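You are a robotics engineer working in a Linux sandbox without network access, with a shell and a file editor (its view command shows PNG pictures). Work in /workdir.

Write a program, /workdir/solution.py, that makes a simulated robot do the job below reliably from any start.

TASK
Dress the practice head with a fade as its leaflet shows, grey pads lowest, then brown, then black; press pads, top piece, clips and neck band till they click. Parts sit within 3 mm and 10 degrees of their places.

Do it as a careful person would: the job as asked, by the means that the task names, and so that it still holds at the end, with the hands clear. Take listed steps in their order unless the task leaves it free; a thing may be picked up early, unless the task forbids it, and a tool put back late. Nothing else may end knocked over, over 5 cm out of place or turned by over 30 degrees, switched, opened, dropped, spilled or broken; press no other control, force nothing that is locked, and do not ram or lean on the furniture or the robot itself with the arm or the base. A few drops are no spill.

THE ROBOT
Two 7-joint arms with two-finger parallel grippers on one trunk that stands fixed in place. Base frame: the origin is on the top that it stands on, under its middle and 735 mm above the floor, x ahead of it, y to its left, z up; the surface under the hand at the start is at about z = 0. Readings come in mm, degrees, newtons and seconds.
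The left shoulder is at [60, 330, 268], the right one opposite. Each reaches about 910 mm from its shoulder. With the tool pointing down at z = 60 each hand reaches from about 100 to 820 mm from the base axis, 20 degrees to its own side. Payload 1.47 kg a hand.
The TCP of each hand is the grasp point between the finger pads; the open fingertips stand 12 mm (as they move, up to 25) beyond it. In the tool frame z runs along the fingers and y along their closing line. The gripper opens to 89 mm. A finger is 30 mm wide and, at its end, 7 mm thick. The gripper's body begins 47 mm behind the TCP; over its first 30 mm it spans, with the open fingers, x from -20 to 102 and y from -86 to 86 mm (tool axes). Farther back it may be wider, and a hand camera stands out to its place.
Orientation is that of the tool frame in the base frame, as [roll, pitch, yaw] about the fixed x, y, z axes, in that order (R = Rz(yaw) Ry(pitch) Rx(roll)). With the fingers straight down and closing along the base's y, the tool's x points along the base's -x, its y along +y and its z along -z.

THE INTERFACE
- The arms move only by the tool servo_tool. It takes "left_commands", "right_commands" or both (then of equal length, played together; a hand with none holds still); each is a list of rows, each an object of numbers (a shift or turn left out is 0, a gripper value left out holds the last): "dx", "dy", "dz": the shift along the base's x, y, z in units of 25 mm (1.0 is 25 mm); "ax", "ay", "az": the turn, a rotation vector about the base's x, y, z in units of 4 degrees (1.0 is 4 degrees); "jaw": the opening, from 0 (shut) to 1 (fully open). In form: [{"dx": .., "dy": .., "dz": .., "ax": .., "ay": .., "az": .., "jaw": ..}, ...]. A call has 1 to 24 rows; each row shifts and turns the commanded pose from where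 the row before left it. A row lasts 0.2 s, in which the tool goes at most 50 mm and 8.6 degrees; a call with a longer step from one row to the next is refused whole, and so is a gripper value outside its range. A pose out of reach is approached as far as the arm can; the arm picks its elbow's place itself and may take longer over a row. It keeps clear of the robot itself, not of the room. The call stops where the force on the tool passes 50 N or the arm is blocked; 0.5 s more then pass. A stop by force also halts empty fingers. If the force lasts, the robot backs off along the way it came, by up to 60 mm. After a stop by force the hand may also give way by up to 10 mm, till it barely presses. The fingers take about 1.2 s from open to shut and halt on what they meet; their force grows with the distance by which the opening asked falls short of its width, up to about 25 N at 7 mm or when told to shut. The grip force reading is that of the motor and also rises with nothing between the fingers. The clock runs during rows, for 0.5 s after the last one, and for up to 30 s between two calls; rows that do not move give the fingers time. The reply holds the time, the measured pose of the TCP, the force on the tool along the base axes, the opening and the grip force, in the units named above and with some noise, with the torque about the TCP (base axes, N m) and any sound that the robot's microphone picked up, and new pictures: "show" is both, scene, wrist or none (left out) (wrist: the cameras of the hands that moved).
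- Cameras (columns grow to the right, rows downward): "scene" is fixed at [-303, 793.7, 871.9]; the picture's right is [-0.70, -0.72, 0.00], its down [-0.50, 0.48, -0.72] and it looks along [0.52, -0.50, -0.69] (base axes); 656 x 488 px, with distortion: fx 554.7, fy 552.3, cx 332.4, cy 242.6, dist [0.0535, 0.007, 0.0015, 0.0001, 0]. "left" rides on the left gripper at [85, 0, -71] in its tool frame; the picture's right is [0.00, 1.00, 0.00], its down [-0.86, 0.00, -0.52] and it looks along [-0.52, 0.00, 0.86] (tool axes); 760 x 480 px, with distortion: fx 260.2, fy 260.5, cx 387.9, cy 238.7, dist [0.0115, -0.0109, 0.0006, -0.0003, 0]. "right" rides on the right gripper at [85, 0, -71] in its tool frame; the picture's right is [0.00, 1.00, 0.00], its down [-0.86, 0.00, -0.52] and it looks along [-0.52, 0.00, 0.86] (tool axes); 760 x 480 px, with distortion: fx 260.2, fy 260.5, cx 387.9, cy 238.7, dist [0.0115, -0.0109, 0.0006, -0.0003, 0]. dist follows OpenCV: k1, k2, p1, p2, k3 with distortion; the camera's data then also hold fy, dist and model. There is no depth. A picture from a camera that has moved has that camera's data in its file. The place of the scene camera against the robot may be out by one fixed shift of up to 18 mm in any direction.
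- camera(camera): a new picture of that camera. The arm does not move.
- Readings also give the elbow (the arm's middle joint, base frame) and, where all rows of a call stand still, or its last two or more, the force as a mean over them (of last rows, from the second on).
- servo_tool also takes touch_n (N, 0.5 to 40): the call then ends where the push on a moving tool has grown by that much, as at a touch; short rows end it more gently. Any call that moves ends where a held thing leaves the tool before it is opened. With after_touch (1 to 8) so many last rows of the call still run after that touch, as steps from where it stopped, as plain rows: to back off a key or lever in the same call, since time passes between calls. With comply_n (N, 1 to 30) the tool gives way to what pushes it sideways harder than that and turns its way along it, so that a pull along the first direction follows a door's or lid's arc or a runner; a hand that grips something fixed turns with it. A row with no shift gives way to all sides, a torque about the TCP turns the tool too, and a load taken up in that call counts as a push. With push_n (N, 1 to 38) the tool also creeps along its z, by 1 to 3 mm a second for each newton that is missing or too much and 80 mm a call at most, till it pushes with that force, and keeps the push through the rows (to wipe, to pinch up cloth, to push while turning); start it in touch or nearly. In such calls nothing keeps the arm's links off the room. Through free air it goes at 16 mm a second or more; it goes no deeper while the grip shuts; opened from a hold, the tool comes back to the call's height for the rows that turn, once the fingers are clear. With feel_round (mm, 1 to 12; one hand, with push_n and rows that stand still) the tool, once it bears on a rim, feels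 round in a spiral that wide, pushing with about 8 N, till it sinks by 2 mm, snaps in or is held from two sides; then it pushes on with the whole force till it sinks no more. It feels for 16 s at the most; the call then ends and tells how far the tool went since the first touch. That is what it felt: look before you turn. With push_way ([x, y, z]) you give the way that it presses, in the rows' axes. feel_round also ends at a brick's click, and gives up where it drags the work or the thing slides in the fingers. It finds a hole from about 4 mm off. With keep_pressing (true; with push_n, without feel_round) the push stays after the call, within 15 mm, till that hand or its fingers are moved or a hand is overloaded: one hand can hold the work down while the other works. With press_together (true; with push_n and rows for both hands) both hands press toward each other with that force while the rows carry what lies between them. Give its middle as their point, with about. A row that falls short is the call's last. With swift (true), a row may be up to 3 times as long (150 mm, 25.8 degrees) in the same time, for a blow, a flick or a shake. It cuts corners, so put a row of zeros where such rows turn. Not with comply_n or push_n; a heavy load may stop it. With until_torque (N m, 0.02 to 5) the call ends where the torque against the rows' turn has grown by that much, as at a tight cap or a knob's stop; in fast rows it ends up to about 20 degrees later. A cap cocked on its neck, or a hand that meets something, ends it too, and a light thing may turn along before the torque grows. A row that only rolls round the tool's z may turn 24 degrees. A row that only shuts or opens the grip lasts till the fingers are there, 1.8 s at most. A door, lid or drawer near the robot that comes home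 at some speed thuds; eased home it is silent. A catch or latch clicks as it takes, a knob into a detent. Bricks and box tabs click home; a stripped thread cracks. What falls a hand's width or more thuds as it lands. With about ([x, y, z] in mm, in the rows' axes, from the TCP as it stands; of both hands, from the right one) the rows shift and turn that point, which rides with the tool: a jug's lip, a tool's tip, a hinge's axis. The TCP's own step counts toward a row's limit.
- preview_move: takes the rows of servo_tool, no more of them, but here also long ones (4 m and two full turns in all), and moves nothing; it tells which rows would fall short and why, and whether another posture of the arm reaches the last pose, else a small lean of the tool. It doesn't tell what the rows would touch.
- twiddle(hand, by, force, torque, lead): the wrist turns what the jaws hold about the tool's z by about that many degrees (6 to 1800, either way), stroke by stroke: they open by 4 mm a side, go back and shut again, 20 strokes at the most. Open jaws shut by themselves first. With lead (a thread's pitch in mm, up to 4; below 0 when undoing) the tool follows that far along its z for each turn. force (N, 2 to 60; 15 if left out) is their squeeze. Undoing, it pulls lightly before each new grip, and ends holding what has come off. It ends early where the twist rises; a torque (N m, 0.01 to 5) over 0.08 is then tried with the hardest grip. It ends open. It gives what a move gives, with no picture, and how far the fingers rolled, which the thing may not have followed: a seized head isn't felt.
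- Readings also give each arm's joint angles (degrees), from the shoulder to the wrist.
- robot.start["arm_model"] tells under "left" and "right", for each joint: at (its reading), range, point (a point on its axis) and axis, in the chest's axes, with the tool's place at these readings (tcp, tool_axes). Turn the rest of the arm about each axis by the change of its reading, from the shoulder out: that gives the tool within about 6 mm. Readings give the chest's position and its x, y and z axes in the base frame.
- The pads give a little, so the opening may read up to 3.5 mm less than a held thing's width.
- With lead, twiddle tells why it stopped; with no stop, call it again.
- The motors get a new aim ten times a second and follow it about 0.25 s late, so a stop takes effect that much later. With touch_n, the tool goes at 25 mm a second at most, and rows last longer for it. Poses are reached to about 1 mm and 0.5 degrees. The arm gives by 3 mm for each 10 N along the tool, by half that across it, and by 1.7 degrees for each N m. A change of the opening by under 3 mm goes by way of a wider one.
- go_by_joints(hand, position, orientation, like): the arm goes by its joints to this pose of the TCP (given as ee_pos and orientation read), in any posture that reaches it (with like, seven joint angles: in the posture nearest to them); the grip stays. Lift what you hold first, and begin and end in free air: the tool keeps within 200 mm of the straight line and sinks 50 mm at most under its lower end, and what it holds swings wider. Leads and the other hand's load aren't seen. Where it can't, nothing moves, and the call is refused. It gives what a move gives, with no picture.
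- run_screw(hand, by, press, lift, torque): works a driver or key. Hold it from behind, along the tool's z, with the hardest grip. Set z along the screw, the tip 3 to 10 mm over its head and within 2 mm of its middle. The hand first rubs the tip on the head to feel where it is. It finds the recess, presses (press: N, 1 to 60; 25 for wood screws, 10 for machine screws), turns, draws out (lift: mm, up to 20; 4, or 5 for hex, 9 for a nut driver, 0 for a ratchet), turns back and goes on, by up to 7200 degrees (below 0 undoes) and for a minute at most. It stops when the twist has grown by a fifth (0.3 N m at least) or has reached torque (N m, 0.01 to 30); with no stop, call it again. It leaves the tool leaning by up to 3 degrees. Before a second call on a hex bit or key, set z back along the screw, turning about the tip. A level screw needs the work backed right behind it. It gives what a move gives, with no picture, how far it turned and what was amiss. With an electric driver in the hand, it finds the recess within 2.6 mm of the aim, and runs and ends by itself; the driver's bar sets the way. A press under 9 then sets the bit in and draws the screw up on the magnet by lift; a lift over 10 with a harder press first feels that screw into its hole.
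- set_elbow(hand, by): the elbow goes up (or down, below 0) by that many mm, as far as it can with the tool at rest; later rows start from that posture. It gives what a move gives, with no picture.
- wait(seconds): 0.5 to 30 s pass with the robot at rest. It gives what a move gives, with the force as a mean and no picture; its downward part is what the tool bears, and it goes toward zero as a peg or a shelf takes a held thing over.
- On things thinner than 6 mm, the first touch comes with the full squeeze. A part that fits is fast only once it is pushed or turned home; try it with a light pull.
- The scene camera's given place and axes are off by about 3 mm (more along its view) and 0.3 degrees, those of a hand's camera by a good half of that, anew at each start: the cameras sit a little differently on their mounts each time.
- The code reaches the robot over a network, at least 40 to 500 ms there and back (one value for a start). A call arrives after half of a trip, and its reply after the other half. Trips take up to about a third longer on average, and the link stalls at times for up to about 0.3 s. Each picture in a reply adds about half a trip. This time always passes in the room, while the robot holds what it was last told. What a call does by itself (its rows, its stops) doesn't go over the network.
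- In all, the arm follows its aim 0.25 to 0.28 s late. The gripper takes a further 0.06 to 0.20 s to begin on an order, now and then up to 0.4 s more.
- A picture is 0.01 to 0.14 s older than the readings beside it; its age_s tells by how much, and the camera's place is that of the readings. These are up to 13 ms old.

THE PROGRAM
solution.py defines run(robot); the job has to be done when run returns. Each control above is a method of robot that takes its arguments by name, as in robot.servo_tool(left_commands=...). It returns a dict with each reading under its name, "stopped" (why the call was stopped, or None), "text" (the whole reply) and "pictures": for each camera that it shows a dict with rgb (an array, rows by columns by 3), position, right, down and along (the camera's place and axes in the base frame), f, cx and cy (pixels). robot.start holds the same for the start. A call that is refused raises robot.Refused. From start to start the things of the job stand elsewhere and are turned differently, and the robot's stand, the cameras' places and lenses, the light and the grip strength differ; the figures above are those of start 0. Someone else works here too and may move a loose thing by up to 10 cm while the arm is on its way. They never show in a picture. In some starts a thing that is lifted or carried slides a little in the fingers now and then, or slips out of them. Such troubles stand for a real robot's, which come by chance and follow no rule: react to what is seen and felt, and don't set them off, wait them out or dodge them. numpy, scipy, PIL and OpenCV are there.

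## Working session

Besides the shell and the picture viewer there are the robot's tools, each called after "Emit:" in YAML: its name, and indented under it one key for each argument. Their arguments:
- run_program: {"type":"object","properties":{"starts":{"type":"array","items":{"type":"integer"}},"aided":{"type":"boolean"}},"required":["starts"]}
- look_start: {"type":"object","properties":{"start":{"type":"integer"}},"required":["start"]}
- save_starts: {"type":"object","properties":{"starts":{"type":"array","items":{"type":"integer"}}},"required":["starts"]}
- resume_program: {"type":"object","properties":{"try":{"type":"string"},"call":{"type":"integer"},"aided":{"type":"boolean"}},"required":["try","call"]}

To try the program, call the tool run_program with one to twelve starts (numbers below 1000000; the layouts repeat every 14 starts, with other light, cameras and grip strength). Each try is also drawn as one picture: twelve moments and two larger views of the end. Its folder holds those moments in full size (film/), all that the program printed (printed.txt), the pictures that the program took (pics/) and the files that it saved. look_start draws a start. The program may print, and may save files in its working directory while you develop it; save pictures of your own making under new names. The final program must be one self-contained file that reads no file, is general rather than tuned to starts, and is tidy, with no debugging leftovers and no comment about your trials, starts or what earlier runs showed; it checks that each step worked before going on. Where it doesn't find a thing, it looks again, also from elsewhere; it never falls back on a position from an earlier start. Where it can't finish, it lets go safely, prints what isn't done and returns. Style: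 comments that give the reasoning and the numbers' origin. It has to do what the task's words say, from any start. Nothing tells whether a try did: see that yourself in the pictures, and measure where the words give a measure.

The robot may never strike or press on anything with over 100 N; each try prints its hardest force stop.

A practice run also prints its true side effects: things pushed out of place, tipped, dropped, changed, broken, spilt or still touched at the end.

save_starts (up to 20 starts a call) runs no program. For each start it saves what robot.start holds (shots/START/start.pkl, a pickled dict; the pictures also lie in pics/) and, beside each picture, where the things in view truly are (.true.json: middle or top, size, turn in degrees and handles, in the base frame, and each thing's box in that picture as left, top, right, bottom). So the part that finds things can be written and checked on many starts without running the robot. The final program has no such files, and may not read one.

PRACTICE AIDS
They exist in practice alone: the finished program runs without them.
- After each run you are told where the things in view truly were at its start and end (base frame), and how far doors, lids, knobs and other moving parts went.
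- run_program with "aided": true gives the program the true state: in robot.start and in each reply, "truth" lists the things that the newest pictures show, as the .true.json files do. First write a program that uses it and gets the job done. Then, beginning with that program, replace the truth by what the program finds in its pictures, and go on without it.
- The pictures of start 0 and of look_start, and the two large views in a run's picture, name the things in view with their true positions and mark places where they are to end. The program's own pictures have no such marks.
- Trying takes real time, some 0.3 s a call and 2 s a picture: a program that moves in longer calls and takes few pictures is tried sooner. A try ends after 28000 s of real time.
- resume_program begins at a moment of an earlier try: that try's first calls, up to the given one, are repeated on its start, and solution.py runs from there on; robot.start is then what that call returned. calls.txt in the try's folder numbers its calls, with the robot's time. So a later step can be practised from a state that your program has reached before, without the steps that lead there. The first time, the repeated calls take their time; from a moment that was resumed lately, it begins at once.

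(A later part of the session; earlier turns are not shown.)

```bash
cd /workdir && cat prog/75_* prog/78_* prog/80_*
```

```text
# --------------------------------------------------------------------------- finding the parts

def ramp(values, low, high):
    return np.clip((values - low) / (high - low), 0, 1)


def weighted_blur(image, weight, sigma):
    """Blur that takes in only the weighted pixels, from four times as far where there are none."""
    weight = weight.astype(np.float32)[..., None]
    both = np.concatenate([image * weight, weight], -1)
    both = blur(both, sigma) + 0.02 * blur(both, 4 * sigma) + 1e-4 * both.mean((0, 1))
    return both[..., :-1] / (both[..., -1:] + 1e-12)


def table_in(view, room):
    """The mask of the pixels that see our stretch of the table past the fixtures and the arms."""
    height, width = view.rgb.shape[:2]
    pixels = np.stack(np.meshgrid(np.arange(1.5, width, 4), np.arange(1.5, height, 4)), -1)
    ways = view.rays(pixels)
    length = view.place[2] / np.maximum(-ways[:, 2], 0.05)
    free = (ways[:, 2] < -0.3) & (room.inside(view.place + ways * length[:, None]) > 6)
    ways, length = ways[free], length[free]
    centres, radii = view.arms[:, :3] - view.place, view.arms[:, 3] + 5
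    along = ways @ centres.T
    nearest = np.clip(along, 0, length[:, None])
    hit = ((centres ** 2).sum(1) + nearest * (nearest - 2 * along) < radii ** 2).any(1)
    gone = np.full(len(ways), 20.0)
    for _ in range(40):  # each ray advances by as much as is surely empty
        going = np.flatnonzero(~hit & (gone < length))
        gaps = room.fixed_distance(view.place + ways[going] * gone[going, None])
        hit[going] = gaps < 2
        gone[going] += np.maximum(gaps, 6)
    free[free] = ~hit
    mask = cv2.resize(free.reshape(pixels.shape[:2]).astype(np.float32), (width, height))
    return (mask > 0.9) & (view.own_hand() == 0)


COLOURS = {"orange": (1, 0, -1), "pink": (1, -1, 0), "band": (-1, 0, 1)}  # what sets them off


class Sight:
    """What one picture shows of the loose parts."""

    def __init__(self, view, room):
        self.view, self.open = view, table_in(view, room)
        self.kinds = [*KINDS.values(), *(kind for kind in OVERTURNED if kind.name in room.fallen)]
        tone = view.tones
        # Fine contrast: about 0.003 on the bare table and over 0.025 on any hair.
        busy = blur(abs(view.detail), 1.2)
        # The band and the clips are smooth too, but tinted.
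        tint = blur(tone[..., 1], 1.5)
        tinted = abs(tint - np.median(np.r_[tint[self.open & (busy < 0.012)], 0])) > 0.16
        islands = self.islands(busy)
        bare = self.open & (cv2.dilate(busy + islands, disc(3)) < 0.012) & ~tinted
        table = cv2.resize(weighted_blur(tone[2::4, 2::4], bare[2::4, 2::4], 4), busy.shape[::-1])
        light, warm, rose = np.moveaxis(blur(tone, 0.7) - table, -1, 0)
        pink, band = ramp(rose, 0.15, 0.35), ramp(-warm, 0.17, 0.3)
        orange = ramp(warm + 0.3 * ramp(light, 0, 0.8), 0.5, 0.7) * (1 - pink)  # gloss pales it
        plain = (1 - cv2.dilate(np.max([pink, band, orange], 0), disc(2))) * self.open
        edged = cv2.dilate(ramp(busy, 0.01, 0.02), disc(2))
        rough = cv2.erode(edged, disc(4)) * plain
        # An overturned piece of hair shows its smooth back as an island, and its sides round it.
        backs = cv2.erode(np.maximum(edged, cv2.dilate(islands, disc(10))), disc(4))
        backs = np.maximum(backs, tinted) * cv2.dilate(islands, disc(16)) * plain
        # Against the table, a grey back is 0.45 lighter, a brown one 0.26 warmer and a black one
        # 0.12 cooler.
        light, warm, _ = np.moveaxis(weighted_blur(tone - table, islands, 2.5), -1, 0)
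        self.likeness = {"grey back": backs * ramp(light, 0.2, 0.3),
                         "brown back": backs * ramp(warm, 0.1, 0.18),
                         "black back": backs * ramp(-warm, 0.03, 0.06)}
        # Likewise grey hair is 0.15 lighter, black 0.75 darker and brown 0.3 warmer.
        light, warm, _ = np.moveaxis(weighted_blur(tone - table, rough, 2.5), -1, 0)
        brown, dark = ramp(warm, 0.08, 0.18), ramp(-light, 0.15, 0.35)
        self.likeness.update(black=rough * (1 - brown) * dark, brown=rough * brown, band=band,
                             orange=orange, pink=pink, grey=rough * (1 - brown) * (1 - dark))

    def islands(self, busy):
        """The mask of the smooth patches that edges cut off from the table. The top piece, the
        largest part, covers some 10000 square mm."""
        tone = blur(self.view.tones, 1.5)
        grain = busy * np.exp(tone[..., 0])  # in grey levels it is the same in light and dark
        edges = ((grain > 2.5 * np.median(np.r_[grain[self.open], 0]))
                 | (norm(np.gradient(tone, axis=(0, 1)), axis=(0, 3)) > 0.03))
        calm = self.open & (cv2.dilate(edges.astype(np.uint8), disc(4)) == 0)
        _, labels, areas, _ = self.blobs(calm)
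        return ((100 < areas) & (areas < 11000)).astype(np.float32)[labels]

    def blobs(self, mask):
        """A mask's patches: their spans in pixels, labels, areas on the table and middles."""
        _, labels, stats, middles = cv2.connectedComponentsWithStats(mask.astype(np.uint8))
        areas = [0] + [size * self.scale(at) ** 2 for size, at in zip(stats[1:, 4], middles[1:])]
        return stats[:, 2:4].max(1), labels, np.array(areas), middles

    def shows(self, part):
        """False if the part's place is in plain view and it isn't there."""
        covered = self.view.shadow(part.pieces) > 0
        seen = covered & self.open
        return (seen.sum() < 30 + 0.5 * covered.sum()
                or self.likeness[part.kind.colour][seen].mean() > 0.4)

    def confirms(self, part, wary):
        """Whether a part that was measured still lies at that place. Unless `wary`, it is enough
        that something does."""
        # Seen at a slant, a part shines and loses its colour, but stays full of edges.
        like = np.maximum(self.likeness[part.kind.colour], sum(self.likeness[row] for row in ROWS))
        pixel, yaws = self.view.project(part.place), [heading(part.pose)]
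        there, nearby = (self.match(part.kind, like, pixel, play, yaws).overlap for play in (4, 30))
        pose, fit = self.fit_outline(part.kind, part.pose)
        if there < 0.5 or nearby - there > 0.04: print("  confirm", np.round([there, nearby - there, fit, apart(pose, part.pose)[0]], 2).tolist(), self.view.tag)  #DEV
        outlined = fit > 0.55 and apart(pose, part.pose)[0] < 3
        return there > 0.3 and (not wary or outlined or there > nearby - 0.05)

    def parts(self):
        """The parts in the picture: each blob of a colour, the largest first, is given to the
        kind that explains it best."""
        found, unexplained = [], self.open.copy()
        for colour, like in self.likeness.items():
            kinds = [kind for kind in self.kinds if kind.colour == colour]
            untried = blur(like, 1.0) > 0.5
            for _ in range(8 * bool(kinds)):
                spans, labels, areas, middles = self.blobs(untried & unexplained)
                blob = areas.argmax()
                if areas[blob] < 0.2 * min(np.prod((kind.high - kind.low)[:2]) for kind in kinds):
                    break
                matches = [self.match(kind, like * unexplained, middles[blob], spans[blob] // 2)
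                           for kind in kinds]
                least = max(0.5, max(match.overlap for match in matches) - 0.1)
                matches = [self.settle(match) for match in matches if match.overlap > least]
                if matches:
                    found.append(max(matches, key=lambda match: match.trust))
                    found[-1].rivals = matches  #DEV
                    unexplained &= self.view.shadow(found[-1].pieces, 3) == 0
                else:
                    untried &= labels != blob
        return found

    def scale(self, pixel):
        """The mm that one pixel spans on the table."""
        place = self.view.at_height(pixel, 10)
        return carry(inverse(self.view.pose), place)[2] / self.view.focal[0]

    def match(self, kind, like, pixel, play, yaws=None):
        """The part within `play` pixels whose silhouette overlaps best with its likeness."""
        view, best = self.view, Part(kind, None)
        place = view.at_height(pixel, kind.lying_at((0, 0), 0)[2] @ np.r_[kind.middle, 1])
        half = int(min(0.75 * norm(kind.high - kind.low) / self.scale(pixel), 200)) + 6
        corner = np.round(pixel) - half

        def window(image):
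            move = np.c_[np.eye(2), play - corner]
            return cv2.warpAffine(image.astype(np.float32), move, (2 * (half + play),) * 2)

        # A hidden pixel counts a little against a pose, so that no part is put out of sight.
        like, counted = window(like), 0.3 + 0.7 * window(self.open)
        for yaw in yaws or range(0, 180 if kind.symmetric else 360, 12):
            stamp = np.zeros((2 * half,) * 2, np.float32)
            for piece in view.project(carry(kind.lying_at(place, yaw), kind.pieces)) - corner:
                cv2.fillConvexPoly(stamp, cv2.convexHull(np.round(piece).astype(np.int32)), 1)
            ring = cv2.dilate(stamp, disc(2 + half // 10)) - stamp
            inside, area, outside = (cv2.matchTemplate(image, mask, cv2.TM_CCORR) for image, mask
                                     in ((like, stamp), (counted, stamp), (like, ring)))
            _, overlap, _, at = cv2.minMaxLoc(inside / (area + 1.5 * outside + 1))
            if overlap > best.overlap:
                best.pose = kind.lying_at(view.at_height(pixel + at - play, place[2]), yaw)
                best.overlap = overlap
        return best

    def fit_outline(self, kind, pose):
        """Shift and turn a part on the table till its outline lies on the picture's edges. Gives
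        its pose and the share of the outline that fits."""
        view, middle = self.view, shift(*carry(pose, kind.middle))
        if kind.name in COLOURS:
            colour = view.rgb @ np.float32(COLOURS[kind.name]) / np.median(view.rgb[::4, ::4])
            find = functools.partial(steepest_fall, colour, least=0.03)
        else:
            find = functools.partial(outermost_edge, view.slope)

        def moved(trial):
            return middle @ nudge(trial) @ inverse(middle) @ pose

        def misses(trial):
            return edges.misses(moved(trial))

        values = np.zeros(6)
        for reach in (5, 3.5, 2.5, 2.5):
            points, normals = outline(view, kind.pieces, moved(values))
            pixels = view.project(carry(moved(values), points))
            shown = sample(self.open.astype(np.float32), (pixels + 2 * normals)[None])[0] > 0.99
            if shown.sum() < 8:
                return pose, 0.0
            edges = Edges(view, moved(values), points[shown], normals[shown],
                          functools.partial(find, reach=reach))
            values = adjust(misses, values, np.array([20, 20, 0, 0, 0, 30.0]), reach / 4)
        return moved(values), np.exp(-misses(values) ** 2 / 2).sum() / edges.sought

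    def settle(self, part):
        """Let the outline settle a part's pose, and which of its ends is the wide one."""
        kind, middle = part.kind, part.place
        fits = sorted((self.fit_outline(kind, kind.lying_at(middle, heading(part.pose) + end))
                       for end in ((0,) if kind.symmetric else (0, 180))), key=lambda fit: -fit[1])
        part.pose, part.fit = fits[0]
        part.lead = 1.0 if kind.symmetric else part.fit - fits[1][1]
        around = self.view.shadow(part.pieces, 5)
        hidden = 1 - (around & self.open).sum() / (around.sum() + 1)
        part.trust = (part.overlap + 0.4 * part.fit - 0.5 * hidden
                      - norm(middle - self.view.place) / 2000)
        return part


# ----------------------------------------------------------------------- a part in the fingers

class Hold:
    """A part in a hand. The first picture is taken as it is grasped, while its pose is known;
    later ones are compared with that to see how far it has slid."""

    HALF, PLAY = 10, 32  # half a patch's width and how far it is looked for, in pixels

    def __init__(self, kind, grasp, pose, view):
        self.kind, self.grasp, self.view = kind, grasp, view
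        self.first = self.pose = pose  # in the tool frame
        self.touched_early = False  # on its way down to the table

    def patches(self, now):
        """Points on the part's outline and on its face, in the tool frame, each with a map of how
        well the patch round it matches the new picture nearby."""
        before, pieces = self.view, carry(self.first, self.kind.pieces)
        mask = before.shadow(carry(before.tool, pieces), 3) & (1 - before.own_hand(2))
        # An edge may be light on dark in one picture and dark on light in the next.
        marks = [(point, "slope") for point in outline(before, pieces, before.tool, 10)[0]]
        if self.kind.colour in ROWS:
            middle = carry(self.first, [0, 0, -SKULL_RADIUS])
            marks += [(top, "detail") for top in pieces[:, 1::2].mean(1)
                      if (top - middle) @ (MOUNT[:3, 3] - top) > 0]
        for point, look in marks:
            def cut(image, half):
                return cv2.getRectSubPix(image.astype(np.float32), (2 * half + 1,) * 2,
                                         tuple(before.project(carry(before.tool, point))))

            counted = np.round(cut(mask, self.HALF))
            if counted.mean() > 0.45:
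                yield point, np.nan_to_num(cv2.matchTemplate(
                    cut(getattr(now, look), self.HALF + self.PLAY),
                    cut(getattr(before, look), self.HALF), cv2.TM_CCOEFF_NORMED, mask=counted))

    def update(self, now):
        """Follow the part in a new picture: its patches vote on how it has moved. Between flat
        pads it can only slide along them and pivot."""
        found = list(self.patches(now))
        if not found:
            return
        points, maps = map(np.array, zip(*found))
        pivot, pixels = shift(z=tip_length(self.grasp.width) - 4), now.project(carry(now.tool, points))

        def votes(trials):
            moves = pivot @ turn("y", trials[:, 2]) @ inverse(pivot)
            moves[:, [0, 2], 3] += trials[:, :2]
            moved = (moves[:, :3] @ np.c_[points, np.ones(len(points))].T).transpose(2, 0, 1)
            steps = now.project(carry(now.tool, moved)) - pixels[:, None]
            likeness = [sample(image, step[None] + self.PLAY)[0] for image, step in zip(maps, steps)]
            return moves, np.mean(likeness, 0) - 0.004 * norm(trials, axis=1), steps

        trials = box(np.arange(-10, 10.1, 1), np.arange(-4, 12.1, 0.5), np.arange(-18, 19, 2))
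        for step in (0.3, 0.1, 0):
            moves, score, steps = votes(trials)
            best = score.argmax()
            trials = trials[best] + step * box(*[range(-5, 6)] * 3)
        # Along the camera's line of sight the pose is unsure by a millimetre or two, so it is
        # only changed for a move that shows in the picture.
        known = now.project(carry(now.tool @ self.pose @ inverse(self.first), points)) - pixels
        moved = norm(steps[:, best] - known, axis=1).mean()
        self.dev = (trials.mean(0), score[best], votes(np.zeros((1, 3)))[1][0], moved, len(points))  #DEV
        if score[best] < 0.3 or moved > 1.5: print("  slid", *[np.round(x, 2) for x in self.dev], now.tag)  #DEV
        if score[best] > 0.25 and moved > 1.5:
            self.pose = moves[best] @ self.first


# ------------------------------------------------------------------------------ choosing grasps

LIFT = 90.0  # from a part on the table back to where the approach to it begins
STAND_OFF = 60.0  # likewise from its place on the head
SHOVE = 65.0  # a push by a pad's length frees a part from whatever it leans on


def line_of(pose, way, length):
    """Poses along a straight line from a pose."""
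    return [shift(*np.multiply(way, d)) @ pose for d in np.linspace(0, length, 5)]


def gaze(target, distance, yaw, pitch):
    """The tool pose whose camera looks at a target; at a pitch of 31 it looks straight down."""
    axes = turn("z", yaw) @ turn("y", pitch) @ DOWN
    return shift(*(target - carry(axes @ MOUNT, [0, 0, distance]))) @ axes


def space_for(balls, poses, room, part):
    """How near balls on the tool come to anything but this part, as it passes these poses."""
    centres = np.array([carry(pose, balls[:, :3]) for pose in poses])
    return (room.distance(centres, part) - balls[:, 3]).min()


def table_station(hand, part, tool, grasp):
    """Where the arm stands to take or put down a part with this tool pose, as Planner.station."""
    poses, room = line_of(tool, -tool[:3, 2], LIFT), hand.room
    if space_for(hand_balls(grasp.opening), poses, room, part) < 0:
        return None
    spare = min(space_for(tip_balls(grasp.opening), poses, room, part),
                space_for(part.kind.balls_at(inverse(tool) @ part.pose), poses[1:], room, part))
    found = hand.station(poses, grasp.opening, part) if spare > -2 else None
    return found and Station(found.joints, found.merit + 2 * min(spare - 5, 0))


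def head_station(hand, seat, held, gap):
    """Where the arm stands to press on a part that lies at `held` in the tool frame."""
    seat = hand.head @ seat
    return hand.station(line_of(seat @ inverse(held), seat[:3, 2], STAND_OFF), gap + 8, "head")


Way = collections.namedtuple("Way", "merit hand grasp")
Pick = collections.namedtuple("Pick", "merit hand grasp part pose joints")


def mountings(hands, kind, seat):
    """The ways in which a part can be pressed on, the best first."""
    stations = ((hand, grasp, head_station(hand, seat, inverse(grasp.tool), grasp.width))
                for hand in hands if hand.head is not None for grasp in kind.grasps if grasp.mounts)
    return sorted((Way(station.merit - grasp.cost, hand, grasp)
                   for hand, grasp, station in stations if station), key=lambda way: -way.merit)


def best_pick(ways, parts, least=-np.inf):
    """The best way to take one of these parts, or None."""
    best = None
    for merit, hand, grasp in sorted(ways, key=lambda way: -way.merit):
        for part in parts:
            # A part that this hand has already measured is preferred, so the choice settles.
            bound = merit - 8 * (part.measured_by is not hand)
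            for end in (0, 180) if part.kind.symmetric else (0,):
                pose = part.pose @ turn("z", end) @ grasp.squaring
                station = bound > least and table_station(hand, part, pose @ grasp.tool, grasp)
                if station and bound + station.merit > least:
                    least = bound + station.merit
                    best = Pick(least, hand, grasp, part, pose, station.joints)
    return best


def any_pick(hands, parts):
    """The best way to get one of these parts off its place by whatever grasp, or None."""
    for choice in (lambda kind: kind.grasps, Kind.makeshifts):
        picks = [best_pick([Way(-grasp.cost, hand, grasp) for grasp in choice(part.kind)
                            for hand in hands], [part]) for part in parts]
        if any(picks):
            return max(filter(None, picks), key=lambda pick: pick.merit)
    return None


def meeting(giver, kind, held):
    """How the other hand can take a part that lies at `held` in this one: its grasp, and the
    postures of both arms. They meet between their columns, above the head and the leaflet."""
    def fingers_apart(grasp):
        mine, theirs = tip_balls(giver.gap), tip_balls(grasp.width)
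        gaps = norm(mine[:, None, :3] - carry(held @ grasp.tool, theirs[:, :3]), axis=-1)
        return (gaps - mine[:, 3:] - theirs[:, 3]).min() > 1

    # The deepest grasps come last in a kind's list.
    ways = [grasp for grasp in kind.grasps if grasp.lean == 0 and fingers_apart(grasp)][-2:]
    across, best = -90 * np.sign(giver.arm.base[1, 3]), (-np.inf, None)
    for grasp, x, yaw, roll in itertools.product(ways, (340, 420), (-25, 0, 25), range(15, 360, 45)):
        # Both hands point down by the same angle.
        dip = 90 - np.degrees(np.arccos(np.clip((held @ grasp.tool)[2, 2], -1, 1))) / 2
        tool = shift(x, 0, 350) @ turn("z", across + yaw) @ turn("y", 90 + dip) @ turn("z", roll)
        giving = giver.station(line_of(tool, -tool[:3, 2], STAND_OFF)[::-1], giver.gap + 20)
        if giving and giving.merit > best[0]:
            tool = tool @ held @ grasp.tool
            taking = giver.other.station(line_of(tool, -tool[:3, 2], LIFT), grasp.opening,
                                         other=giving.joints)
            if taking and giving.merit + taking.merit > best[0]:
                best = (giving.merit + taking.merit, (grasp, giving.joints, taking.joints))
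    if not best[1]:
        raise OutOfReach(f"the hands can't meet to turn the {kind.title} over")
    print("  meeting", round(best[0]), best[1][0].width, best[1][1:])  #DEV
    return best[1]


def free_space(room, kind, spots, ignore=None):
    """How much room there is to spare for a part of this kind and a hand, at each spot."""
    return np.min([room.distance(spots, ignore) - norm((kind.high - kind.low)[:2]) / 2 - 10,
                   room.distance(spots + [0, 0, 130], ignore) - 90,  # for the gripper's body
                   norm(abs(spots[:, :2]) - [60, 330], axis=1) - 180,  # off the arms' own feet
                   room.inside(spots) - 90], 0)


def free_spots(room, kind):
    """Places on the table where a part can be put down, the best first."""
    spots = Grid((140, -600), (580, 800), 20).at(15).reshape(-1, 3)
    space = free_space(room, kind, spots)
    # Spots between the arms come first, as both can reach them.
    merit = np.where(space > 0, np.minimum(space, 50) - abs(spots[:, 1]) / 15, -np.inf)
    while np.isfinite(merit.max()):
        spot = spots[merit.argmax()]
        merit[norm(spots - spot, axis=1) < 70] = -np.inf
        yield spot


def sweep(hands, part):
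    """How shut fingers can push a part toward more room: the hand, its posture above the part,
    and its tool poses before and after the push."""
    room, frames = hands[0].room, turn("z", np.arange(0, 360, 20))
    space = free_space(room, part.kind, part.place + SHOVE * frames[:, :3, 1], part)
    # Fingers that hang over the part topple it if it stands on an edge.
    for overhang, frame in itertools.product((30, 0), frames[np.argsort(-space)[:10]]):
        way = frame[:3, 1]
        behind = ((part.pieces - part.place) @ way).min() - 15 - overhang / 3
        spot = shift(*part.place[:2], 3 + overhang / 10) @ frame @ shift(y=behind)
        for lean, yaw, hand in itertools.product((0, 30, -30, 50, 65), (0, 180), hands):
            first = Grasp(0, spot @ turn("x", -overhang), yaw, lean).tool
            poses = line_of(first, way, SHOVE + 10)[::-1] + line_of(first, -first[:3, 2], LIFT)
            if space_for(np.r_[tip_balls(0), hand_balls(0)], poses, room, part) > 0:
                if station := hand.station(poses, 0, part):
                    return hand, station.joints, first, poses[0]
    raise OutOfReach(f"no hand can push the {part.kind.title} into the open")
```

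```bash
cd /workdir && cat prog/85_* prog/90_*
```

```text
# ------------------------------------------------------------------------------ handling a part

def pick_up(pick, wary):
    """Take a part from the table, unless it has been moved since it was measured."""
    hand, grasp, part = pick.hand, pick.grasp, pick.part
    tool = pick.pose @ grasp.tool
    hand.grip(min(hand.gap, grasp.opening))
    hand.travel(pick.joints)
    try:
        hand.move((tool @ shift(z=-50), 20), gap=grasp.opening, hold=2)
        if not Sight(hand.look(), hand.room).confirms(part, wary):
            raise Trouble(f"the {part.kind.title} is no longer where it was")
        hand.move((tool @ shift(z=-6), 5), (tool, 2), touch_n=6)
        if apart(hand.aim, tool)[0] > 2 or not hand.close_on(grasp):
            hand.barred.append(tool)
            print("  short", apart(hand.aim, tool)[0], "gap", hand.gap)  #DEV
            raise Trouble(f"the fingers didn't get hold of the {part.kind.title}")
        # The closing fingers have brought the part into their middle and square to them.
        off = nudge(six_of(inverse(hand.pose) @ tool) * [1, 0, 1, 0, 1, 0])
        hand.hold = Hold(part.kind, grasp, off @ inverse(grasp.tool), hand.look())
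        hand.room.parts.remove(part)
    except Trouble:
        part.measured_by = None
        hand.grip(grasp.opening)
        raise
    finally:
        hand.back_off((tool @ shift(z=-LIFT), 15))
    hand.check_hold()


def put_down(hand, part, joints):
    """Set the held part on the table, so that it lies as `part` does."""
    hold = hand.hold
    hand.travel(joints)
    hold.update(hand.look())
    tool = part.pose @ inverse(hold.pose)
    try:
        hand.move((tool @ shift(z=-LIFT), 20), (tool @ shift(z=-60), 20))
        hand.check_hold()
        hand.move((tool @ shift(z=-6), 5), (tool @ shift(z=2), 1.5), touch_n=3)
        hand.check_hold()
        hand.room.parts.append(part)  # whatever it touched, the place is taken now
        # If it touches early at a second place too, it is the part itself that hangs low.
        if apart(hand.pose, tool)[0] > 8 and not hold.touched_early:
            hold.touched_early, part.trust = True, 0.0
            raise Trouble(f"the {hold.kind.title} touched something above the table")
        hand.let_go(hold.grasp.opening)
    finally:
        hand.back_off((tool @ shift(z=-LIFT), 15))


def shove(hands, part):
    """Push a part that leans on something, or lies where no grasp fits, into the open."""
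    part.measured_by = None
    hand, joints, first, last = sweep(hands, part)
    hand.grip(0)
    hand.travel(joints)
    hand.move((first @ shift(z=-50), 15))
    if hand.move((first, 4), touch_n=5):
        hand.move((last, 5), touch_n=8)
        part.pose = shift(*(hand.pose - first)[:2, 3]) @ part.pose
        hand.back_off((first, 10))
    hand.back_off((first @ shift(z=-LIFT), 15))


def turn_over(giver):
    """Pass a part that was picked up overturned to the other hand, which takes it by its top."""
    taker, hold, kind = giver.other, giver.hold, giver.hold.kind.upright
    grasp, giving, taking = meeting(giver, kind, hold.pose @ hold.kind.turned)
    giver.travel(giving)
    taker.grip(grasp.opening)
    taker.travel(taking, alone=False)
    giver.check_hold()
    hold.update(giver.look())
    tool = giver.pose @ hold.pose @ hold.kind.turned @ grasp.tool
    taker.move((tool @ shift(z=-45), 15))
    taker.move((tool @ shift(z=-6), 5), (tool, 2), touch_n=4)
    if apart(taker.aim, tool)[0] > 3 or not taker.close_on(grasp):
        taker.grip(grasp.opening)
        taker.back_off((tool @ shift(z=-LIFT), 15))
        raise Trouble(f"the other hand didn't get hold of the {kind.title}")
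    giver.let_go(giver.gap + 20)
    giver.back_off((giver.aim @ shift(z=-STAND_OFF), 10))
    taker.hold = Hold(kind, grasp, inverse(grasp.tool), taker.look())


def push_to(hand, goal, normal, limit):
    """Move slowly toward a pose till something snaps or resists with `limit` newtons, and ease
    off. Gives how far short of the pose the hand is."""
    idle, fast = hand.force, hand.room.fast

    def short():
        return (hand.pose - goal)[:3, 3] @ normal

    hand.move((goal, 1.2), touch_n=4)
    for _ in range(12):  # the arm gives 3 mm for 10 N, so each step adds about 4 N
        print(f"    push {short():.1f} {((hand.force - idle) @ normal):.1f}N fast {hand.room.fast}", six_of(inverse(goal) @ hand.pose)[:2], (hand.force - idle) @ goal[:3, :2])  #DEV
        if hand.room.fast > fast or (hand.force - idle) @ normal > limit or short() < 0.8:
            break
        hand.move((shift(*-1.2 * normal) @ hand.aim, 2), hold=2)
    if (hand.force - idle) @ normal > 5:
        hand.move((shift(*-normal) @ hand.pose, 2))
    return short()


# How far from the skull's middle the fingertips must stay beside a pad: at the skin, or at the
# top of the row below. A finger that opens while it bears on that row would tear it off.
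SHOULDERS = {"grey": SKULL_RADIUS, "brown": 100.0, "black": 103.7}


def lowest_height(hold):
    """How high above its place a held part is when the fingers may go no farther."""
    width = hold.grasp.width
    tips = box(np.linspace(-15, 15, 7), (-width / 2, width / 2), [tip_length(width)])
    radii = norm(carry(shift(z=SKULL_RADIUS) @ inverse(hold.pose), tips), axis=1)
    height = SHOULDERS.get(hold.kind.name, 0) - radii.min()
    return height if height > 0.5 else -3.0


def set_on(hand, seat):
    """Put the held part on its stud, push it as far as the fingers may go and let go. If it
    doesn't find its stud, it stays in the hand."""
    hold, normal, fast = hand.hold, seat[:3, 2], hand.room.fast

    def over(height):
        return seat @ shift(z=height) @ inverse(hold.pose)

    def entered():
        height = (inverse(seat) @ hand.pose @ hold.pose)[2, 3]
        return hand.room.fast > fast or height < max(lowest_height(hold), 3) + 1.5

    # A stud touches its socket's rim 6 mm before it is home; a clip's teeth are 13 mm long.
    near = 22 if hold.kind.name in TUFTS else 12
    try:
        hand.move((over(STAND_OFF), 15), (over(40), 15))
        hand.check_hold()
        if not hand.move((over(near + 4), 5), (over(near), 2), hold=1, touch_n=10):
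            hand.check_hold()
            raise Trouble(f"the {hold.kind.title} met something on its way to its place")
        hold.update(hand.look())
        hand.move((over(near), 2), hold=2)
        # The socket's chamfer leads the stud in with some 5 N; more means it stands on the rim.
        push_to(hand, over(lowest_height(hold)), normal, 10)
        if not entered():
            hand.check_hold()
            hand.feel_round(-normal)
            st(hand, seat, "feel")  #DEV
        if not entered():
            raise Trouble(f"the {hold.kind.title} didn't find its place")
        st(hand, seat, "release")  #DEV
        hand.let_go(hold.grasp.width + 9)
    except Trouble:
        hand.back_off((shift(*15 * normal) @ hand.pose, 5), (over(STAND_OFF), 15))
        raise


def press_home(hand, kind, seat, grasp):
    """Press on a part with the fingertips, the hand turned as for this grasp. Gives how far above
    its place the part then is: far below zero if it isn't there."""
    gap = 33 if kind.name == "top" else 4  # the top piece is pressed by its two tufts
    tool = seat @ Grasp(gap, shift(z=kind.high[2]), grasp.yaw, grasp.lean).tool
    normal = seat[:3, 2]
    hand.back_off((shift(*10 * normal) @ hand.aim, 5), (shift(*14 * normal) @ tool, 6))
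    hand.grip(gap)
    height = push_to(hand, shift(*-6 * normal) @ tool, normal, 18) - 6
    hand.back_off((shift(*14 * normal) @ tool, 5))
    print("   home", round(height, 1))  #DEV
    return height


def take_back(hand, hold, seat):
    """Grasp a part that lies loose on its place again, if it is still there."""
    tool = seat @ shift(z=max(lowest_height(hold), 0) + 1) @ inverse(hold.pose)
    hand.grip(hold.grasp.opening)
    hand.move((shift(*20 * seat[:3, 2]) @ tool, 5), (tool, 2), touch_n=3)
    if hand.close_on(hold.grasp):
        hand.hold = hold
    else:
        hand.room.lose(hold.kind, seat[:3, 3])
        hand.grip(hold.grasp.opening)


# ------------------------------------------------------------------------------------- the job

class Step:
    """A kind of part and its place in the head's frame."""

    def __init__(self, name, seat):
        self.kind, self.seat = KINDS[name], seat


# The leaflet's steps in their order. A row is filled from one side to the other, so that no pad
# has to go in between two others.
STEPS = [*(Step(colour, on_skull(row, column)) for colour, row in ROWS.items() for column in COLUMNS),
         Step("top", STUD_FRAMES[-1]),
         *(Step(colour, STUD_FRAMES[-1] @ tuft) for colour, tuft in TUFTS.items()),
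         Step("band", NECK)]


class Job:
    """Does one action at a time, each chosen from what is then known of the room."""

    def __init__(self, robot):
        self.robot, self.room = robot, Room()
        self.hands = left, right = [Hand(robot, name, self.room) for name in HANDS]
        left.other, right.other = right, left
        self.done = []
        self.ways = {}  # for each step, how its part can be pressed on
        self.setbacks = 0  # since the last part went on
        self.snags = []  # where since then a part couldn't be made out or taken

    @property
    def to_do(self):
        return [step for step in STEPS if step not in self.done]

    def dare(self, daring):
        for hand in self.hands:
            hand.dare(daring)

    def look_at(self, hands, target, distance, yaw=180):
        """Look at a place with the first of these hands that can, from as straight above as its
        surroundings allow and with the hand turned as near to `yaw` as it can be."""
        corners = target + box((-22, 22), (-22, 22), [5])
        swings = (0, 45, -45, 90, -90, 135, -135, 180)
        # After each setback the look comes from another side and at another slant.
        pitches = (8 if self.setbacks % 2 else 22, 0, -15)
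        for hand, pitch, swing in itertools.product(hands, pitches, swings):
            pose = gaze(target, distance, yaw + swing + 70 * self.setbacks, pitch)
            lines = np.linspace(corners, (pose @ MOUNT)[:3, 3], 30)[3:]
            columns = norm(lines[5:, :, None, :2] - KEEP_OUT[:, :2], axis=-1) - 60
            in_sight = self.room.fixed_distance(lines).min() > 8 and columns.min() > 0
            station = in_sight and hand.station([pose], OPEN)
            if station and station.merit > -25:
                hand.travel(station.joints)
                hand.grip(OPEN)  # open fingers hide least
                return hand.look()
        return None

    def nearest(self, place):
        return sorted(self.hands, key=lambda hand: norm(hand.arm.base[:3, 3] - place))

    def survey(self):
        """Find the head, the leaflet and the loose parts, and learn how the cameras sit."""
        views = [hand.view_of(self.robot.start) for hand in self.hands]
        lookouts = list(box([350], (-400, 400, -150, 150), [LEAFLET_FACE[2] + 15]))
        while (head := spot_head(views)) is None:
            if not lookouts:
                raise GiveUp("the head isn't to be seen")
            place = lookouts.pop()
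            views += filter(None, [self.look_at(self.nearest(place), place, 200)])
        self.room.head, self.room.leaflet = head, spot_leaflet(views, head)
        for hand in self.nearest(head[:3, 3]):
            views += self.calibrate(hand)
        self.room.leaflet = spot_leaflet(views, self.room.head)
        for view in views:
            self.take_in(view)
        print("head", six_of(self.room.head), "leaflet", six_of(self.room.leaflet), "parts", len(self.room.parts))  #DEV

    def calibrate(self, hand):
        """Let a hand measure the studs from all round; one that can't will only pass parts on to
        the other. Gives the views."""
        target, views = carry(self.room.head, [0, 0, 205]), []
        way = hand.arm.base[:3, 3] - target
        for yaws in ((-100, -20, 30, 110), (140, 60, 0, -60)):
            for yaw, pitch in zip(yaws + np.degrees(np.arctan2(way[1], way[0])), (0, 31, -5, 0)):
                station = hand.station([gaze(target, 260, yaw, pitch)], hand.gap)
                if station:
                    hand.travel(station.joints)
                    views.append(hand.look())
            if len(views) >= 3:
                head, skew, share = measure_head(views, self.room.head)
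                print(hand.name, len(views), six_of(head), six_of(skew), round(share, 2))  #DEV
                if share > 0.5:
                    self.room.head, hand.head, hand.skew = head, head, skew
                    break
        return views

    def take_in(self, view):
        """Bring the list of loose parts up to date with a picture. Gives those newly entered."""
        sight, entered = Sight(view, self.room), []
        wanted = {step.kind for step in self.to_do}
        parts = [part for part in self.room.parts
                 if part.kind.upright in wanted and sight.shows(part)]
        for new in sight.parts():
            rivals = [old for old in parts
                      if min(old.distance(new.place), new.distance(old.place)) < 5]
            if new.kind.upright in wanted and all(new.trust > old.trust and not old.measured_by
                                                  for old in rivals):
                parts = [old for old in parts if old not in rivals] + [new]
                entered.append(new)
        self.room.parts = parts
        return [part for part in entered if part in parts]

    def candidates(self, kind):
        """The loose parts of a kind: no more of them than are still to be put on."""
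        parts = [part for part in self.room.parts if part.kind.upright is kind]
        parts.sort(key=lambda part: -part.trust)
        return parts[:sum(step.kind is kind for step in self.to_do)]

    def measure(self, sought, pick):
        """Find a part's exact pose from nearby, with the hand that is to take it if there is one."""
        title, place = sought.kind.title, sought.place
        if pick:
            view = self.look_at([pick.hand], place, 200, heading(pick.pose @ pick.grasp.tool) + 180)
            if not view:
                pick.hand.travel(pick.joints)
                view = pick.hand.look()
        else:
            view = self.look_at(self.nearest(place), place, 200)
        self.room.parts.remove(sought)
        for part in self.take_in(view) if view else ():
            if part.kind.name == sought.kind.name and norm(part.place - place) < 60:
                print("  seen", kname(part.kind), part.place, "%.0f ov %.2f fit %.2f lead %.2f" % (heading(part.pose), part.overlap, part.fit, part.lead), "moved %.0f %.0f" % apart(part.pose, sought.pose), dev_error(view, part), view.tag)  #DEV
                if pick and part.overlap > 0.6 and part.lead > 0.05:
                    part.measured_by = pick.hand
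                    return
        if not pick:
            raise OutOfReach(f"no hand can get at the {title}")
        raise Trouble(f"the {title} didn't show clearly where it was expected")

    def scan(self, place):
        """Look at the stretch of table round a place."""
        view = self.look_at(self.nearest(place), place, 330)
        if view:
            self.take_in(view)

    def search(self, kind):
        """Look over the table, stretch by stretch, till a part of this kind shows."""
        places = carry(self.room.head, box((-230, -10, 210), range(-440, 560, 190), [10]))
        first = self.room.fallen.get(kind.name, self.room.head[:3, 3])
        for place in self.snags[-1:] + sorted(places, key=lambda place: norm(place - first)):
            self.scan(place)
            if self.candidates(kind):
                return
        raise Trouble(f"no {kind.title} is to be seen")

    def set_aside(self, hand, ways=()):
        """Put the held part on the table, if possible so that one of `ways` can take it up."""
        hold, best = hand.hold, (-np.inf,)
        top = ways[0].merit if ways else 0
        for spot in itertools.islice(free_spots(self.room, hold.kind), 16):
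            for yaw in range(0, 360, 45):
                part = Part(hold.kind, hold.kind.lying_at(spot, yaw), trust=1.0)
                station = table_station(hand, part, part.pose @ inverse(hold.pose), hold.grasp)
                if station and station.merit > best[0]:
                    again = best_pick(ways, [part], top - 100)
                    merit = station.merit + (again.merit - top if again else -100 * bool(ways))
                    if merit > best[0]:
                        best = (merit, part, station.joints)
            if best[0] > -25:
                break
        if len(best) == 1:
            raise OutOfReach(f"there is no room to put down the {hold.kind.title}")
        print("  aside", best[0].round(), six_of(best[1].pose))  #DEV
        put_down(hand, *best[1:])

    def carry_to(self, hand, step):
        """Bring the held part in front of its place."""
        for _ in range(3):
            planned = hand.hold.pose
            station = head_station(hand, step.seat, planned, hand.gap)
            if not station:
                break
            hand.travel(station.joints)
            hand.hold.update(hand.look())
            if max(apart(planned, hand.hold.pose)) < 4:  # else the station may no longer do
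                return
        raise Trouble(f"the {step.kind.title} has slid too far in the fingers")

    def mount(self, hand, step):
        """Press the held part on; it counts as done only if it snaps."""
        self.carry_to(hand, step)
        hold, seat, away, snaps = hand.hold, hand.head @ step.seat, hand.aim, self.room.snaps
        set_on(hand, seat)
        if self.room.fast <= len(self.done):
            press_home(hand, step.kind, seat, hold.grasp)
        if self.room.snaps == snaps:
            take_back(hand, hold, seat)
        else:
            self.done.append(step)
            self.setbacks, self.snags = 0, []
            self.dare(False)
        hand.back_off((shift(*15 * seat[:3, 2]) @ hand.aim, 5), (away, 15))
        if step not in self.done:
            raise Trouble(f"the {step.kind.title} didn't snap")

    def secure(self):
        """A part has popped loose: press all again, from the newest outward, till it snaps back
        or is found missing."""
        newest = self.done[-1].seat
        for step in sorted(self.done, key=lambda step: apart(step.seat, newest)[0]):
            _, hand, grasp = self.ways[step][0]
            hand.grip(grasp.width)
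            hand.travel(head_station(hand, step.seat, inverse(grasp.tool), grasp.width).joints)
            away, seat = hand.aim, hand.head @ step.seat
            if press_home(hand, step.kind, seat, grasp) < -4 and self.room.fast < len(self.done):
                self.done.remove(step)
                self.room.lose(step.kind, seat[:3, 3])
            hand.back_off((away, 15))
            if self.room.fast >= len(self.done):
                return
        print("A part popped, and none snapped when all were pressed again: one may be loose.")
        self.room.fast = len(self.done)

    def take(self, part, pick):
        """Measure a part, or pick it up if that is done. After three failures at one place it is
        pushed elsewhere instead."""
        snags = sum(norm(place - part.place) < 50 for place in self.snags)
        try:
            if snags >= 3:
                print("  SHOVE", kname(part.kind), part.place)  #DEV
                self.snags = []
                shove(self.hands, part)
            elif not pick or part.measured_by is not pick.hand:
                self.measure(part, pick)
            else:
                pick_up(pick, wary=not snags)
        except Trouble:
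            self.snags.append(part.place)
            raise

    def advance(self, step):
        """Take the next action toward getting a step done."""
        kind = step.kind
        if self.setbacks > 1:  # something may have knocked its part over
            self.room.fallen.setdefault(kind.name, self.room.head[:3, 3])
        if self.setbacks or step not in self.ways:
            self.ways[step] = mountings(self.hands, kind, step.seat)
        if not self.ways[step]:
            raise OutOfReach(f"no hand reaches the place of the {kind.title}")
        for hand in self.hands:
            if hand.hold:
                self.set_aside(hand, self.ways[step] if hand.hold.kind is kind else ())
        while self.room.unchecked:
            self.scan(self.room.unchecked.pop())
        if not self.candidates(kind):
            self.search(kind)
        parts = self.candidates(kind)
        # A part that no hand can both take and press on is first moved to a better place.
        direct = best_pick(self.ways[step], [part for part in parts if part.kind is kind])
        pick = direct or any_pick(self.hands, parts)
        if pick: print(kname(pick.part.kind), pick.hand.name, "direct" if direct else "RELAY", "w", pick.grasp.width, "lean", pick.grasp.lean, "cost", round(pick.grasp.cost), "merit %.0f" % pick.merit, pick.part.place, "t", pick.hand.time, "call", self.robot.n)  #DEV
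        self.take(pick.part if pick else parts[-1], pick)
        if pick and pick.hand.hold:
            if direct:
                self.mount(pick.hand, step)
            elif pick.part.kind is not kind:
                turn_over(pick.hand)

    def dress(self):
        """A part takes two actions, and two more each time it has to be moved or turned over."""
        for _ in range(12 * len(STEPS)):
            self.room.fast = min(max(self.room.fast, 0), len(self.done))
            try:
                if self.room.fast < len(self.done) and not any(hand.hold for hand in self.hands):
                    self.secure()
                elif self.to_do:
                    self.advance(self.to_do[0])
                else:
                    return
            except Trouble as trouble:
                print(f"Setback: {trouble}.")
                self.setbacks += 1
                if isinstance(trouble, OutOfReach) or self.setbacks == 5:
                    self.dare(True)
                if self.setbacks > 9: raise GiveUp("dev")  #DEV
                if self.setbacks > 14:
                    break
        raise GiveUp("too many setbacks")

    def finish(self):
        """Put down whatever is still held and take the hands away."""
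        for hand in 3 * sorted(self.hands, key=lambda hand: not hand.hold):
            try:
                if hand.hold:
                    self.set_aside(hand)
                hand.park()
            except Trouble as trouble:
                print(f"Setback: {trouble}.")
                self.dare(True)


def run(robot):
    robot = Recorder(robot)  #DEV
    job = Job(robot)
    robot.job = job  #DEV
    try:
        job.survey()
        job.dress()
    except (Trouble, GiveUp) as trouble:
        print(f"Stopping: {trouble}.")
    job.finish()
    if job.to_do:
        print("Not put on:", ", ".join(step.kind.title for step in job.to_do) + ".")
    else:
        print("The head is dressed.")
```

Emit:
run_program:
  starts: [21,23,25,27]
  aided: true

```text
start 21: the program ran to its end; ended at 918 s after 447 calls; force stops 0; side effects: none; picture: runs/025_start21/film.png
truly, at the start (base frame, mm): stubble pad middle [350.0, -33.0, 7.0], turned 141.0 degrees; stubble pad middle [274.0, 86.0, 7.0], turned -130.0 degrees; stubble pad middle [412.0, -438.0, 7.0], turned 72.0 degrees; short hair pad middle [100.0, 16.0, 10.0], turned -1.0 degrees; short hair pad middle [564.0, -174.0, 10.0], turned 27.0 degrees; short hair pad middle [205.0, -315.0, 10.0], turned 30.0 degrees; long hair pad middle [240.0, 225.0, 11.0], turned -106.0 degrees; long hair pad middle [377.0, 73.0, 11.0], turned -103.0 degrees; long hair pad middle [222.0, -417.0, 11.0], turned -112.0 degrees; top hair piece middle [483.0, -39.0, 24.0], turned -92.0 degrees; orange claw clip middle [218.0, -498.0, 15.0], turned -41.0 degrees; pink claw clip middle [318.0, -495.0, 15.0], turned 93.0 degrees; neck band middle [363.0, -353.0, 28.0], turned -7.0 degrees
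truly, at the end (base frame, mm): stubble pad middle [312.0, -205.0, 178.0], turned -73.0 degrees; stubble pad middle [305.0, -155.0, 194.0], turned -90.0 degrees; stubble pad middle [312.0, -105.0, 178.0], turned -106.0 degrees; short hair pad middle [348.0, -98.0, 203.0], turned 73.0 degrees; short hair pad middle [348.0, -212.0, 203.0], turned -73.0 degrees; short hair pad middle [340.0, -155.0, 221.0], turned 90.0 degrees; long hair pad middle [386.0, -155.0, 230.0], turned -89.0 degrees; long hair pad middle [392.0, -103.0, 213.0], turned -106.0 degrees; long hair pad middle [392.0, -206.0, 213.0], turned -74.0 degrees; top hair piece middle [450.0, -154.0, 192.0], turned -89.0 degrees; orange claw clip middle [457.0, -135.0, 227.0], turned -90.0 degrees; pink claw clip middle [458.0, -175.0, 227.0], turned -90.0 degrees; neck band middle [266.0, -155.0, 117.0], turned 90.0 degrees
Setback: the grey pad didn't show clearly where it was expected.
Setback: the grey pad didn't show clearly where it was expected.
Setback: the orange clip is no longer where it was.
The head is dressed.

start 23: the program ran to its end; ended at 1859 s after 1050 calls; force stops 0; side effects: head band on the floor; picture: runs/025_start23/film.png
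truly, at the start (base frame, mm): stubble pad middle [224.0, 391.0, 7.0], turned -32.0 degrees; stubble pad middle [368.0, 364.0, 7.0], turned -36.0 degrees; stubble pad middle [565.0, 95.0, 7.0], turned 167.0 degrees; short hair pad middle [73.0, 188.0, 10.0], turned -107.0 degrees; short hair pad middle [310.0, 110.0, 10.0], turned -57.0 degrees; short hair pad middle [220.0, -99.0, 10.0], turned 161.0 degrees; long hair pad middle [235.0, 238.0, 11.0], turned -88.0 degrees; long hair pad middle [335.0, 266.0, 11.0], turned -70.0 degrees; long hair pad middle [376.0, -148.0, 11.0], turned -44.0 degrees; top hair piece middle [483.0, 222.0, 24.0], turned -104.0 degrees; orange claw clip middle [461.0, 108.0, 15.0], turned -111.0 degrees; pink claw clip middle [537.0, 15.0, 15.0], turned 141.0 degrees; neck band middle [330.0, -436.0, 28.0], turned 136.0 degrees
truly, at the end (base frame, mm): stubble pad middle [312.0, 45.0, 178.0], turned -106.0 degrees; stubble pad middle [312.0, -55.0, 178.0], turned -73.0 degrees; stubble pad middle [305.0, -5.0, 194.0], turned -90.0 degrees; short hair pad middle [348.0, 52.0, 203.0], turned -108.0 degrees; short hair pad middle [348.0, -62.0, 203.0], turned -75.0 degrees; short hair pad middle [340.0, -5.0, 221.0], turned -90.0 degrees; long hair pad middle [386.0, -5.0, 230.0], turned -91.0 degrees; long hair pad middle [392.0, 47.0, 213.0], turned -108.0 degrees; long hair pad middle [392.0, -57.0, 213.0], turned -74.0 degrees; top hair piece middle [450.0, -5.0, 192.0], turned -90.0 degrees; orange claw clip middle [458.0, 15.0, 227.0], turned 90.0 degrees; pink claw clip middle [458.0, -25.0, 227.0], turned -90.0 degrees
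Setback: the fingers didn't get hold of the grey pad.
Setback: the neck band slipped out of the fingers.
Setback: the right arm stopped: stopped (right hand): the held thing left the tool; the commanded pose is now the measured one.
Setback: no neck band is to be seen.
Setback: no neck band is to be seen.
Setback: no neck band is to be seen.
Setback: no neck band is to be seen.
Setback: no neck band is to be seen.
Setback: no neck band is to be seen.
Setback: no neck band is to be seen.
Setback: no neck band is to be seen.
Stopping: dev.
Not put on: neck band.

start 25: the program ran to its end; ended at 2014 s after 1015 calls; force stops 0; side effects: none; picture: runs/025_start25/film.png
truly, at the start (base frame, mm): stubble pad middle [250.0, 336.0, 7.0], turned 146.0 degrees; stubble pad middle [99.0, -2.0, 7.0], turned -118.0 degrees; stubble pad middle [201.0, -471.0, 7.0], turned -69.0 degrees; short hair pad middle [361.0, 309.0, 10.0], turned -78.0 degrees; short hair pad middle [100.0, 87.0, 10.0], turned -81.0 degrees; short hair pad middle [302.0, -486.0, 10.0], turned -89.0 degrees; long hair pad middle [213.0, 207.0, 11.0], turned -95.0 degrees; long hair pad middle [218.0, 10.0, 11.0], turned -104.0 degrees; long hair pad middle [222.0, -372.0, 11.0], turned -87.0 degrees; top hair piece middle [501.0, 116.0, 24.0], turned -61.0 degrees; orange claw clip middle [404.0, -432.0, 15.0], turned 103.0 degrees; pink claw clip middle [335.0, -225.0, 15.0], turned -162.0 degrees; neck band middle [371.0, -368.0, 28.0], turned -175.0 degrees
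truly, at the end (base frame, mm): stubble pad middle [262.0, -55.0, 178.0], turned -106.0 degrees; stubble pad middle [255.0, -105.0, 194.0], turned -90.0 degrees; stubble pad middle [262.0, -155.0, 178.0], turned -74.0 degrees; short hair pad middle [298.0, -48.0, 203.0], turned -106.0 degrees; short hair pad middle [290.0, -105.0, 221.0], turned -89.0 degrees; short hair pad middle [298.0, -162.0, 203.0], turned 107.0 degrees; long hair pad middle [342.0, -53.0, 213.0], turned -106.0 degrees; long hair pad middle [336.0, -105.0, 230.0], turned -89.0 degrees; long hair pad middle [521.0, -192.0, 15.0], turned 166.0 degrees; top hair piece middle [501.0, 116.0, 24.0], turned -61.0 degrees; orange claw clip middle [404.0, -432.0, 15.0], turned 103.0 degrees; pink claw clip middle [335.0, -225.0, 15.0], turned -162.0 degrees; neck band middle [371.0, -368.0, 28.0], turned -175.0 degrees
Setback: the black pad slipped out of the fingers.
Setback: the black pad touched something above the table.
Setback: the black pad didn't show clearly where it was expected.
Setback: no black pad is to be seen.
Setback: no black pad is to be seen.
Setback: no black pad is to be seen.
Setback: no black pad is to be seen.
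Setback: the black pad didn't show clearly where it was expected.
Setback: no black pad is to be seen.
Setback: no black pad is to be seen.
Setback: no black pad is to be seen.
Setback: no black pad is to be seen.
Stopping: dev.
Not put on: black pad, top piece, orange clip, pink clip, neck band.

start 27: the program ran to its end; ended at 2175 s after 1146 calls; force stops 0; side effects: head clip orange on the floor; picture: runs/025_start27/film.png
truly, at the start (base frame, mm): stubble pad middle [161.0, 236.0, 7.0], turned 70.0 degrees; stubble pad middle [301.0, 441.0, 7.0], turned -6.0 degrees; stubble pad middle [158.0, -60.0, 7.0], turned -129.0 degrees; short hair pad middle [52.0, 204.0, 10.0], turned 144.0 degrees; short hair pad middle [274.0, 182.0, 10.0], turned 65.0 degrees; short hair pad middle [373.0, -309.0, 10.0], turned 146.0 degrees; long hair pad middle [236.0, 325.0, 11.0], turned -83.0 degrees; long hair pad middle [366.0, 188.0, 11.0], turned -101.0 degrees; long hair pad middle [253.0, -198.0, 11.0], turned -96.0 degrees; top hair piece middle [484.0, 217.0, 24.0], turned -80.0 degrees; orange claw clip middle [111.0, -198.0, 15.0], turned 39.0 degrees; pink claw clip middle [194.0, -282.0, 15.0], turned -18.0 degrees; neck band middle [334.0, -104.0, 28.0], turned -71.0 degrees
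truly, at the end (base frame, mm): stubble pad middle [312.0, -5.0, 178.0], turned -74.0 degrees; stubble pad middle [312.0, 95.0, 178.0], turned -106.0 degrees; stubble pad middle [305.0, 45.0, 194.0], turned -90.0 degrees; short hair pad middle [348.0, -12.0, 203.0], turned -74.0 degrees; short hair pad middle [340.0, 45.0, 221.0], turned 90.0 degrees; short hair pad middle [348.0, 102.0, 203.0], turned 75.0 degrees; long hair pad middle [386.0, 45.0, 230.0], turned -91.0 degrees; long hair pad middle [392.0, -6.0, 213.0], turned -74.0 degrees; long hair pad middle [392.0, 97.0, 213.0], turned -106.0 degrees; top hair piece middle [450.0, 45.0, 192.0], turned -90.0 degrees; pink claw clip middle [194.0, -282.0, 15.0], turned -18.0 degrees; neck band middle [334.0, -104.0, 28.0], turned -71.0 degrees
Setback: the fingers didn't get hold of the brown pad.
Setback: the brown pad didn't show clearly where it was expected.
Setback: the orange clip didn't snap.
Setback: no orange clip is to be seen.
Setback: no orange clip is to be seen.
Setback: no orange clip is to be seen.
Setback: no orange clip is to be seen.
Setback: no orange clip is to be seen.
Setback: no orange clip is to be seen.
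Setback: no orange clip is to be seen.
Setback: no orange clip is to be seen.
Setback: no orange clip is to be seen.
Stopping: dev.
Not put on: orange clip, pink clip, neck band.
```

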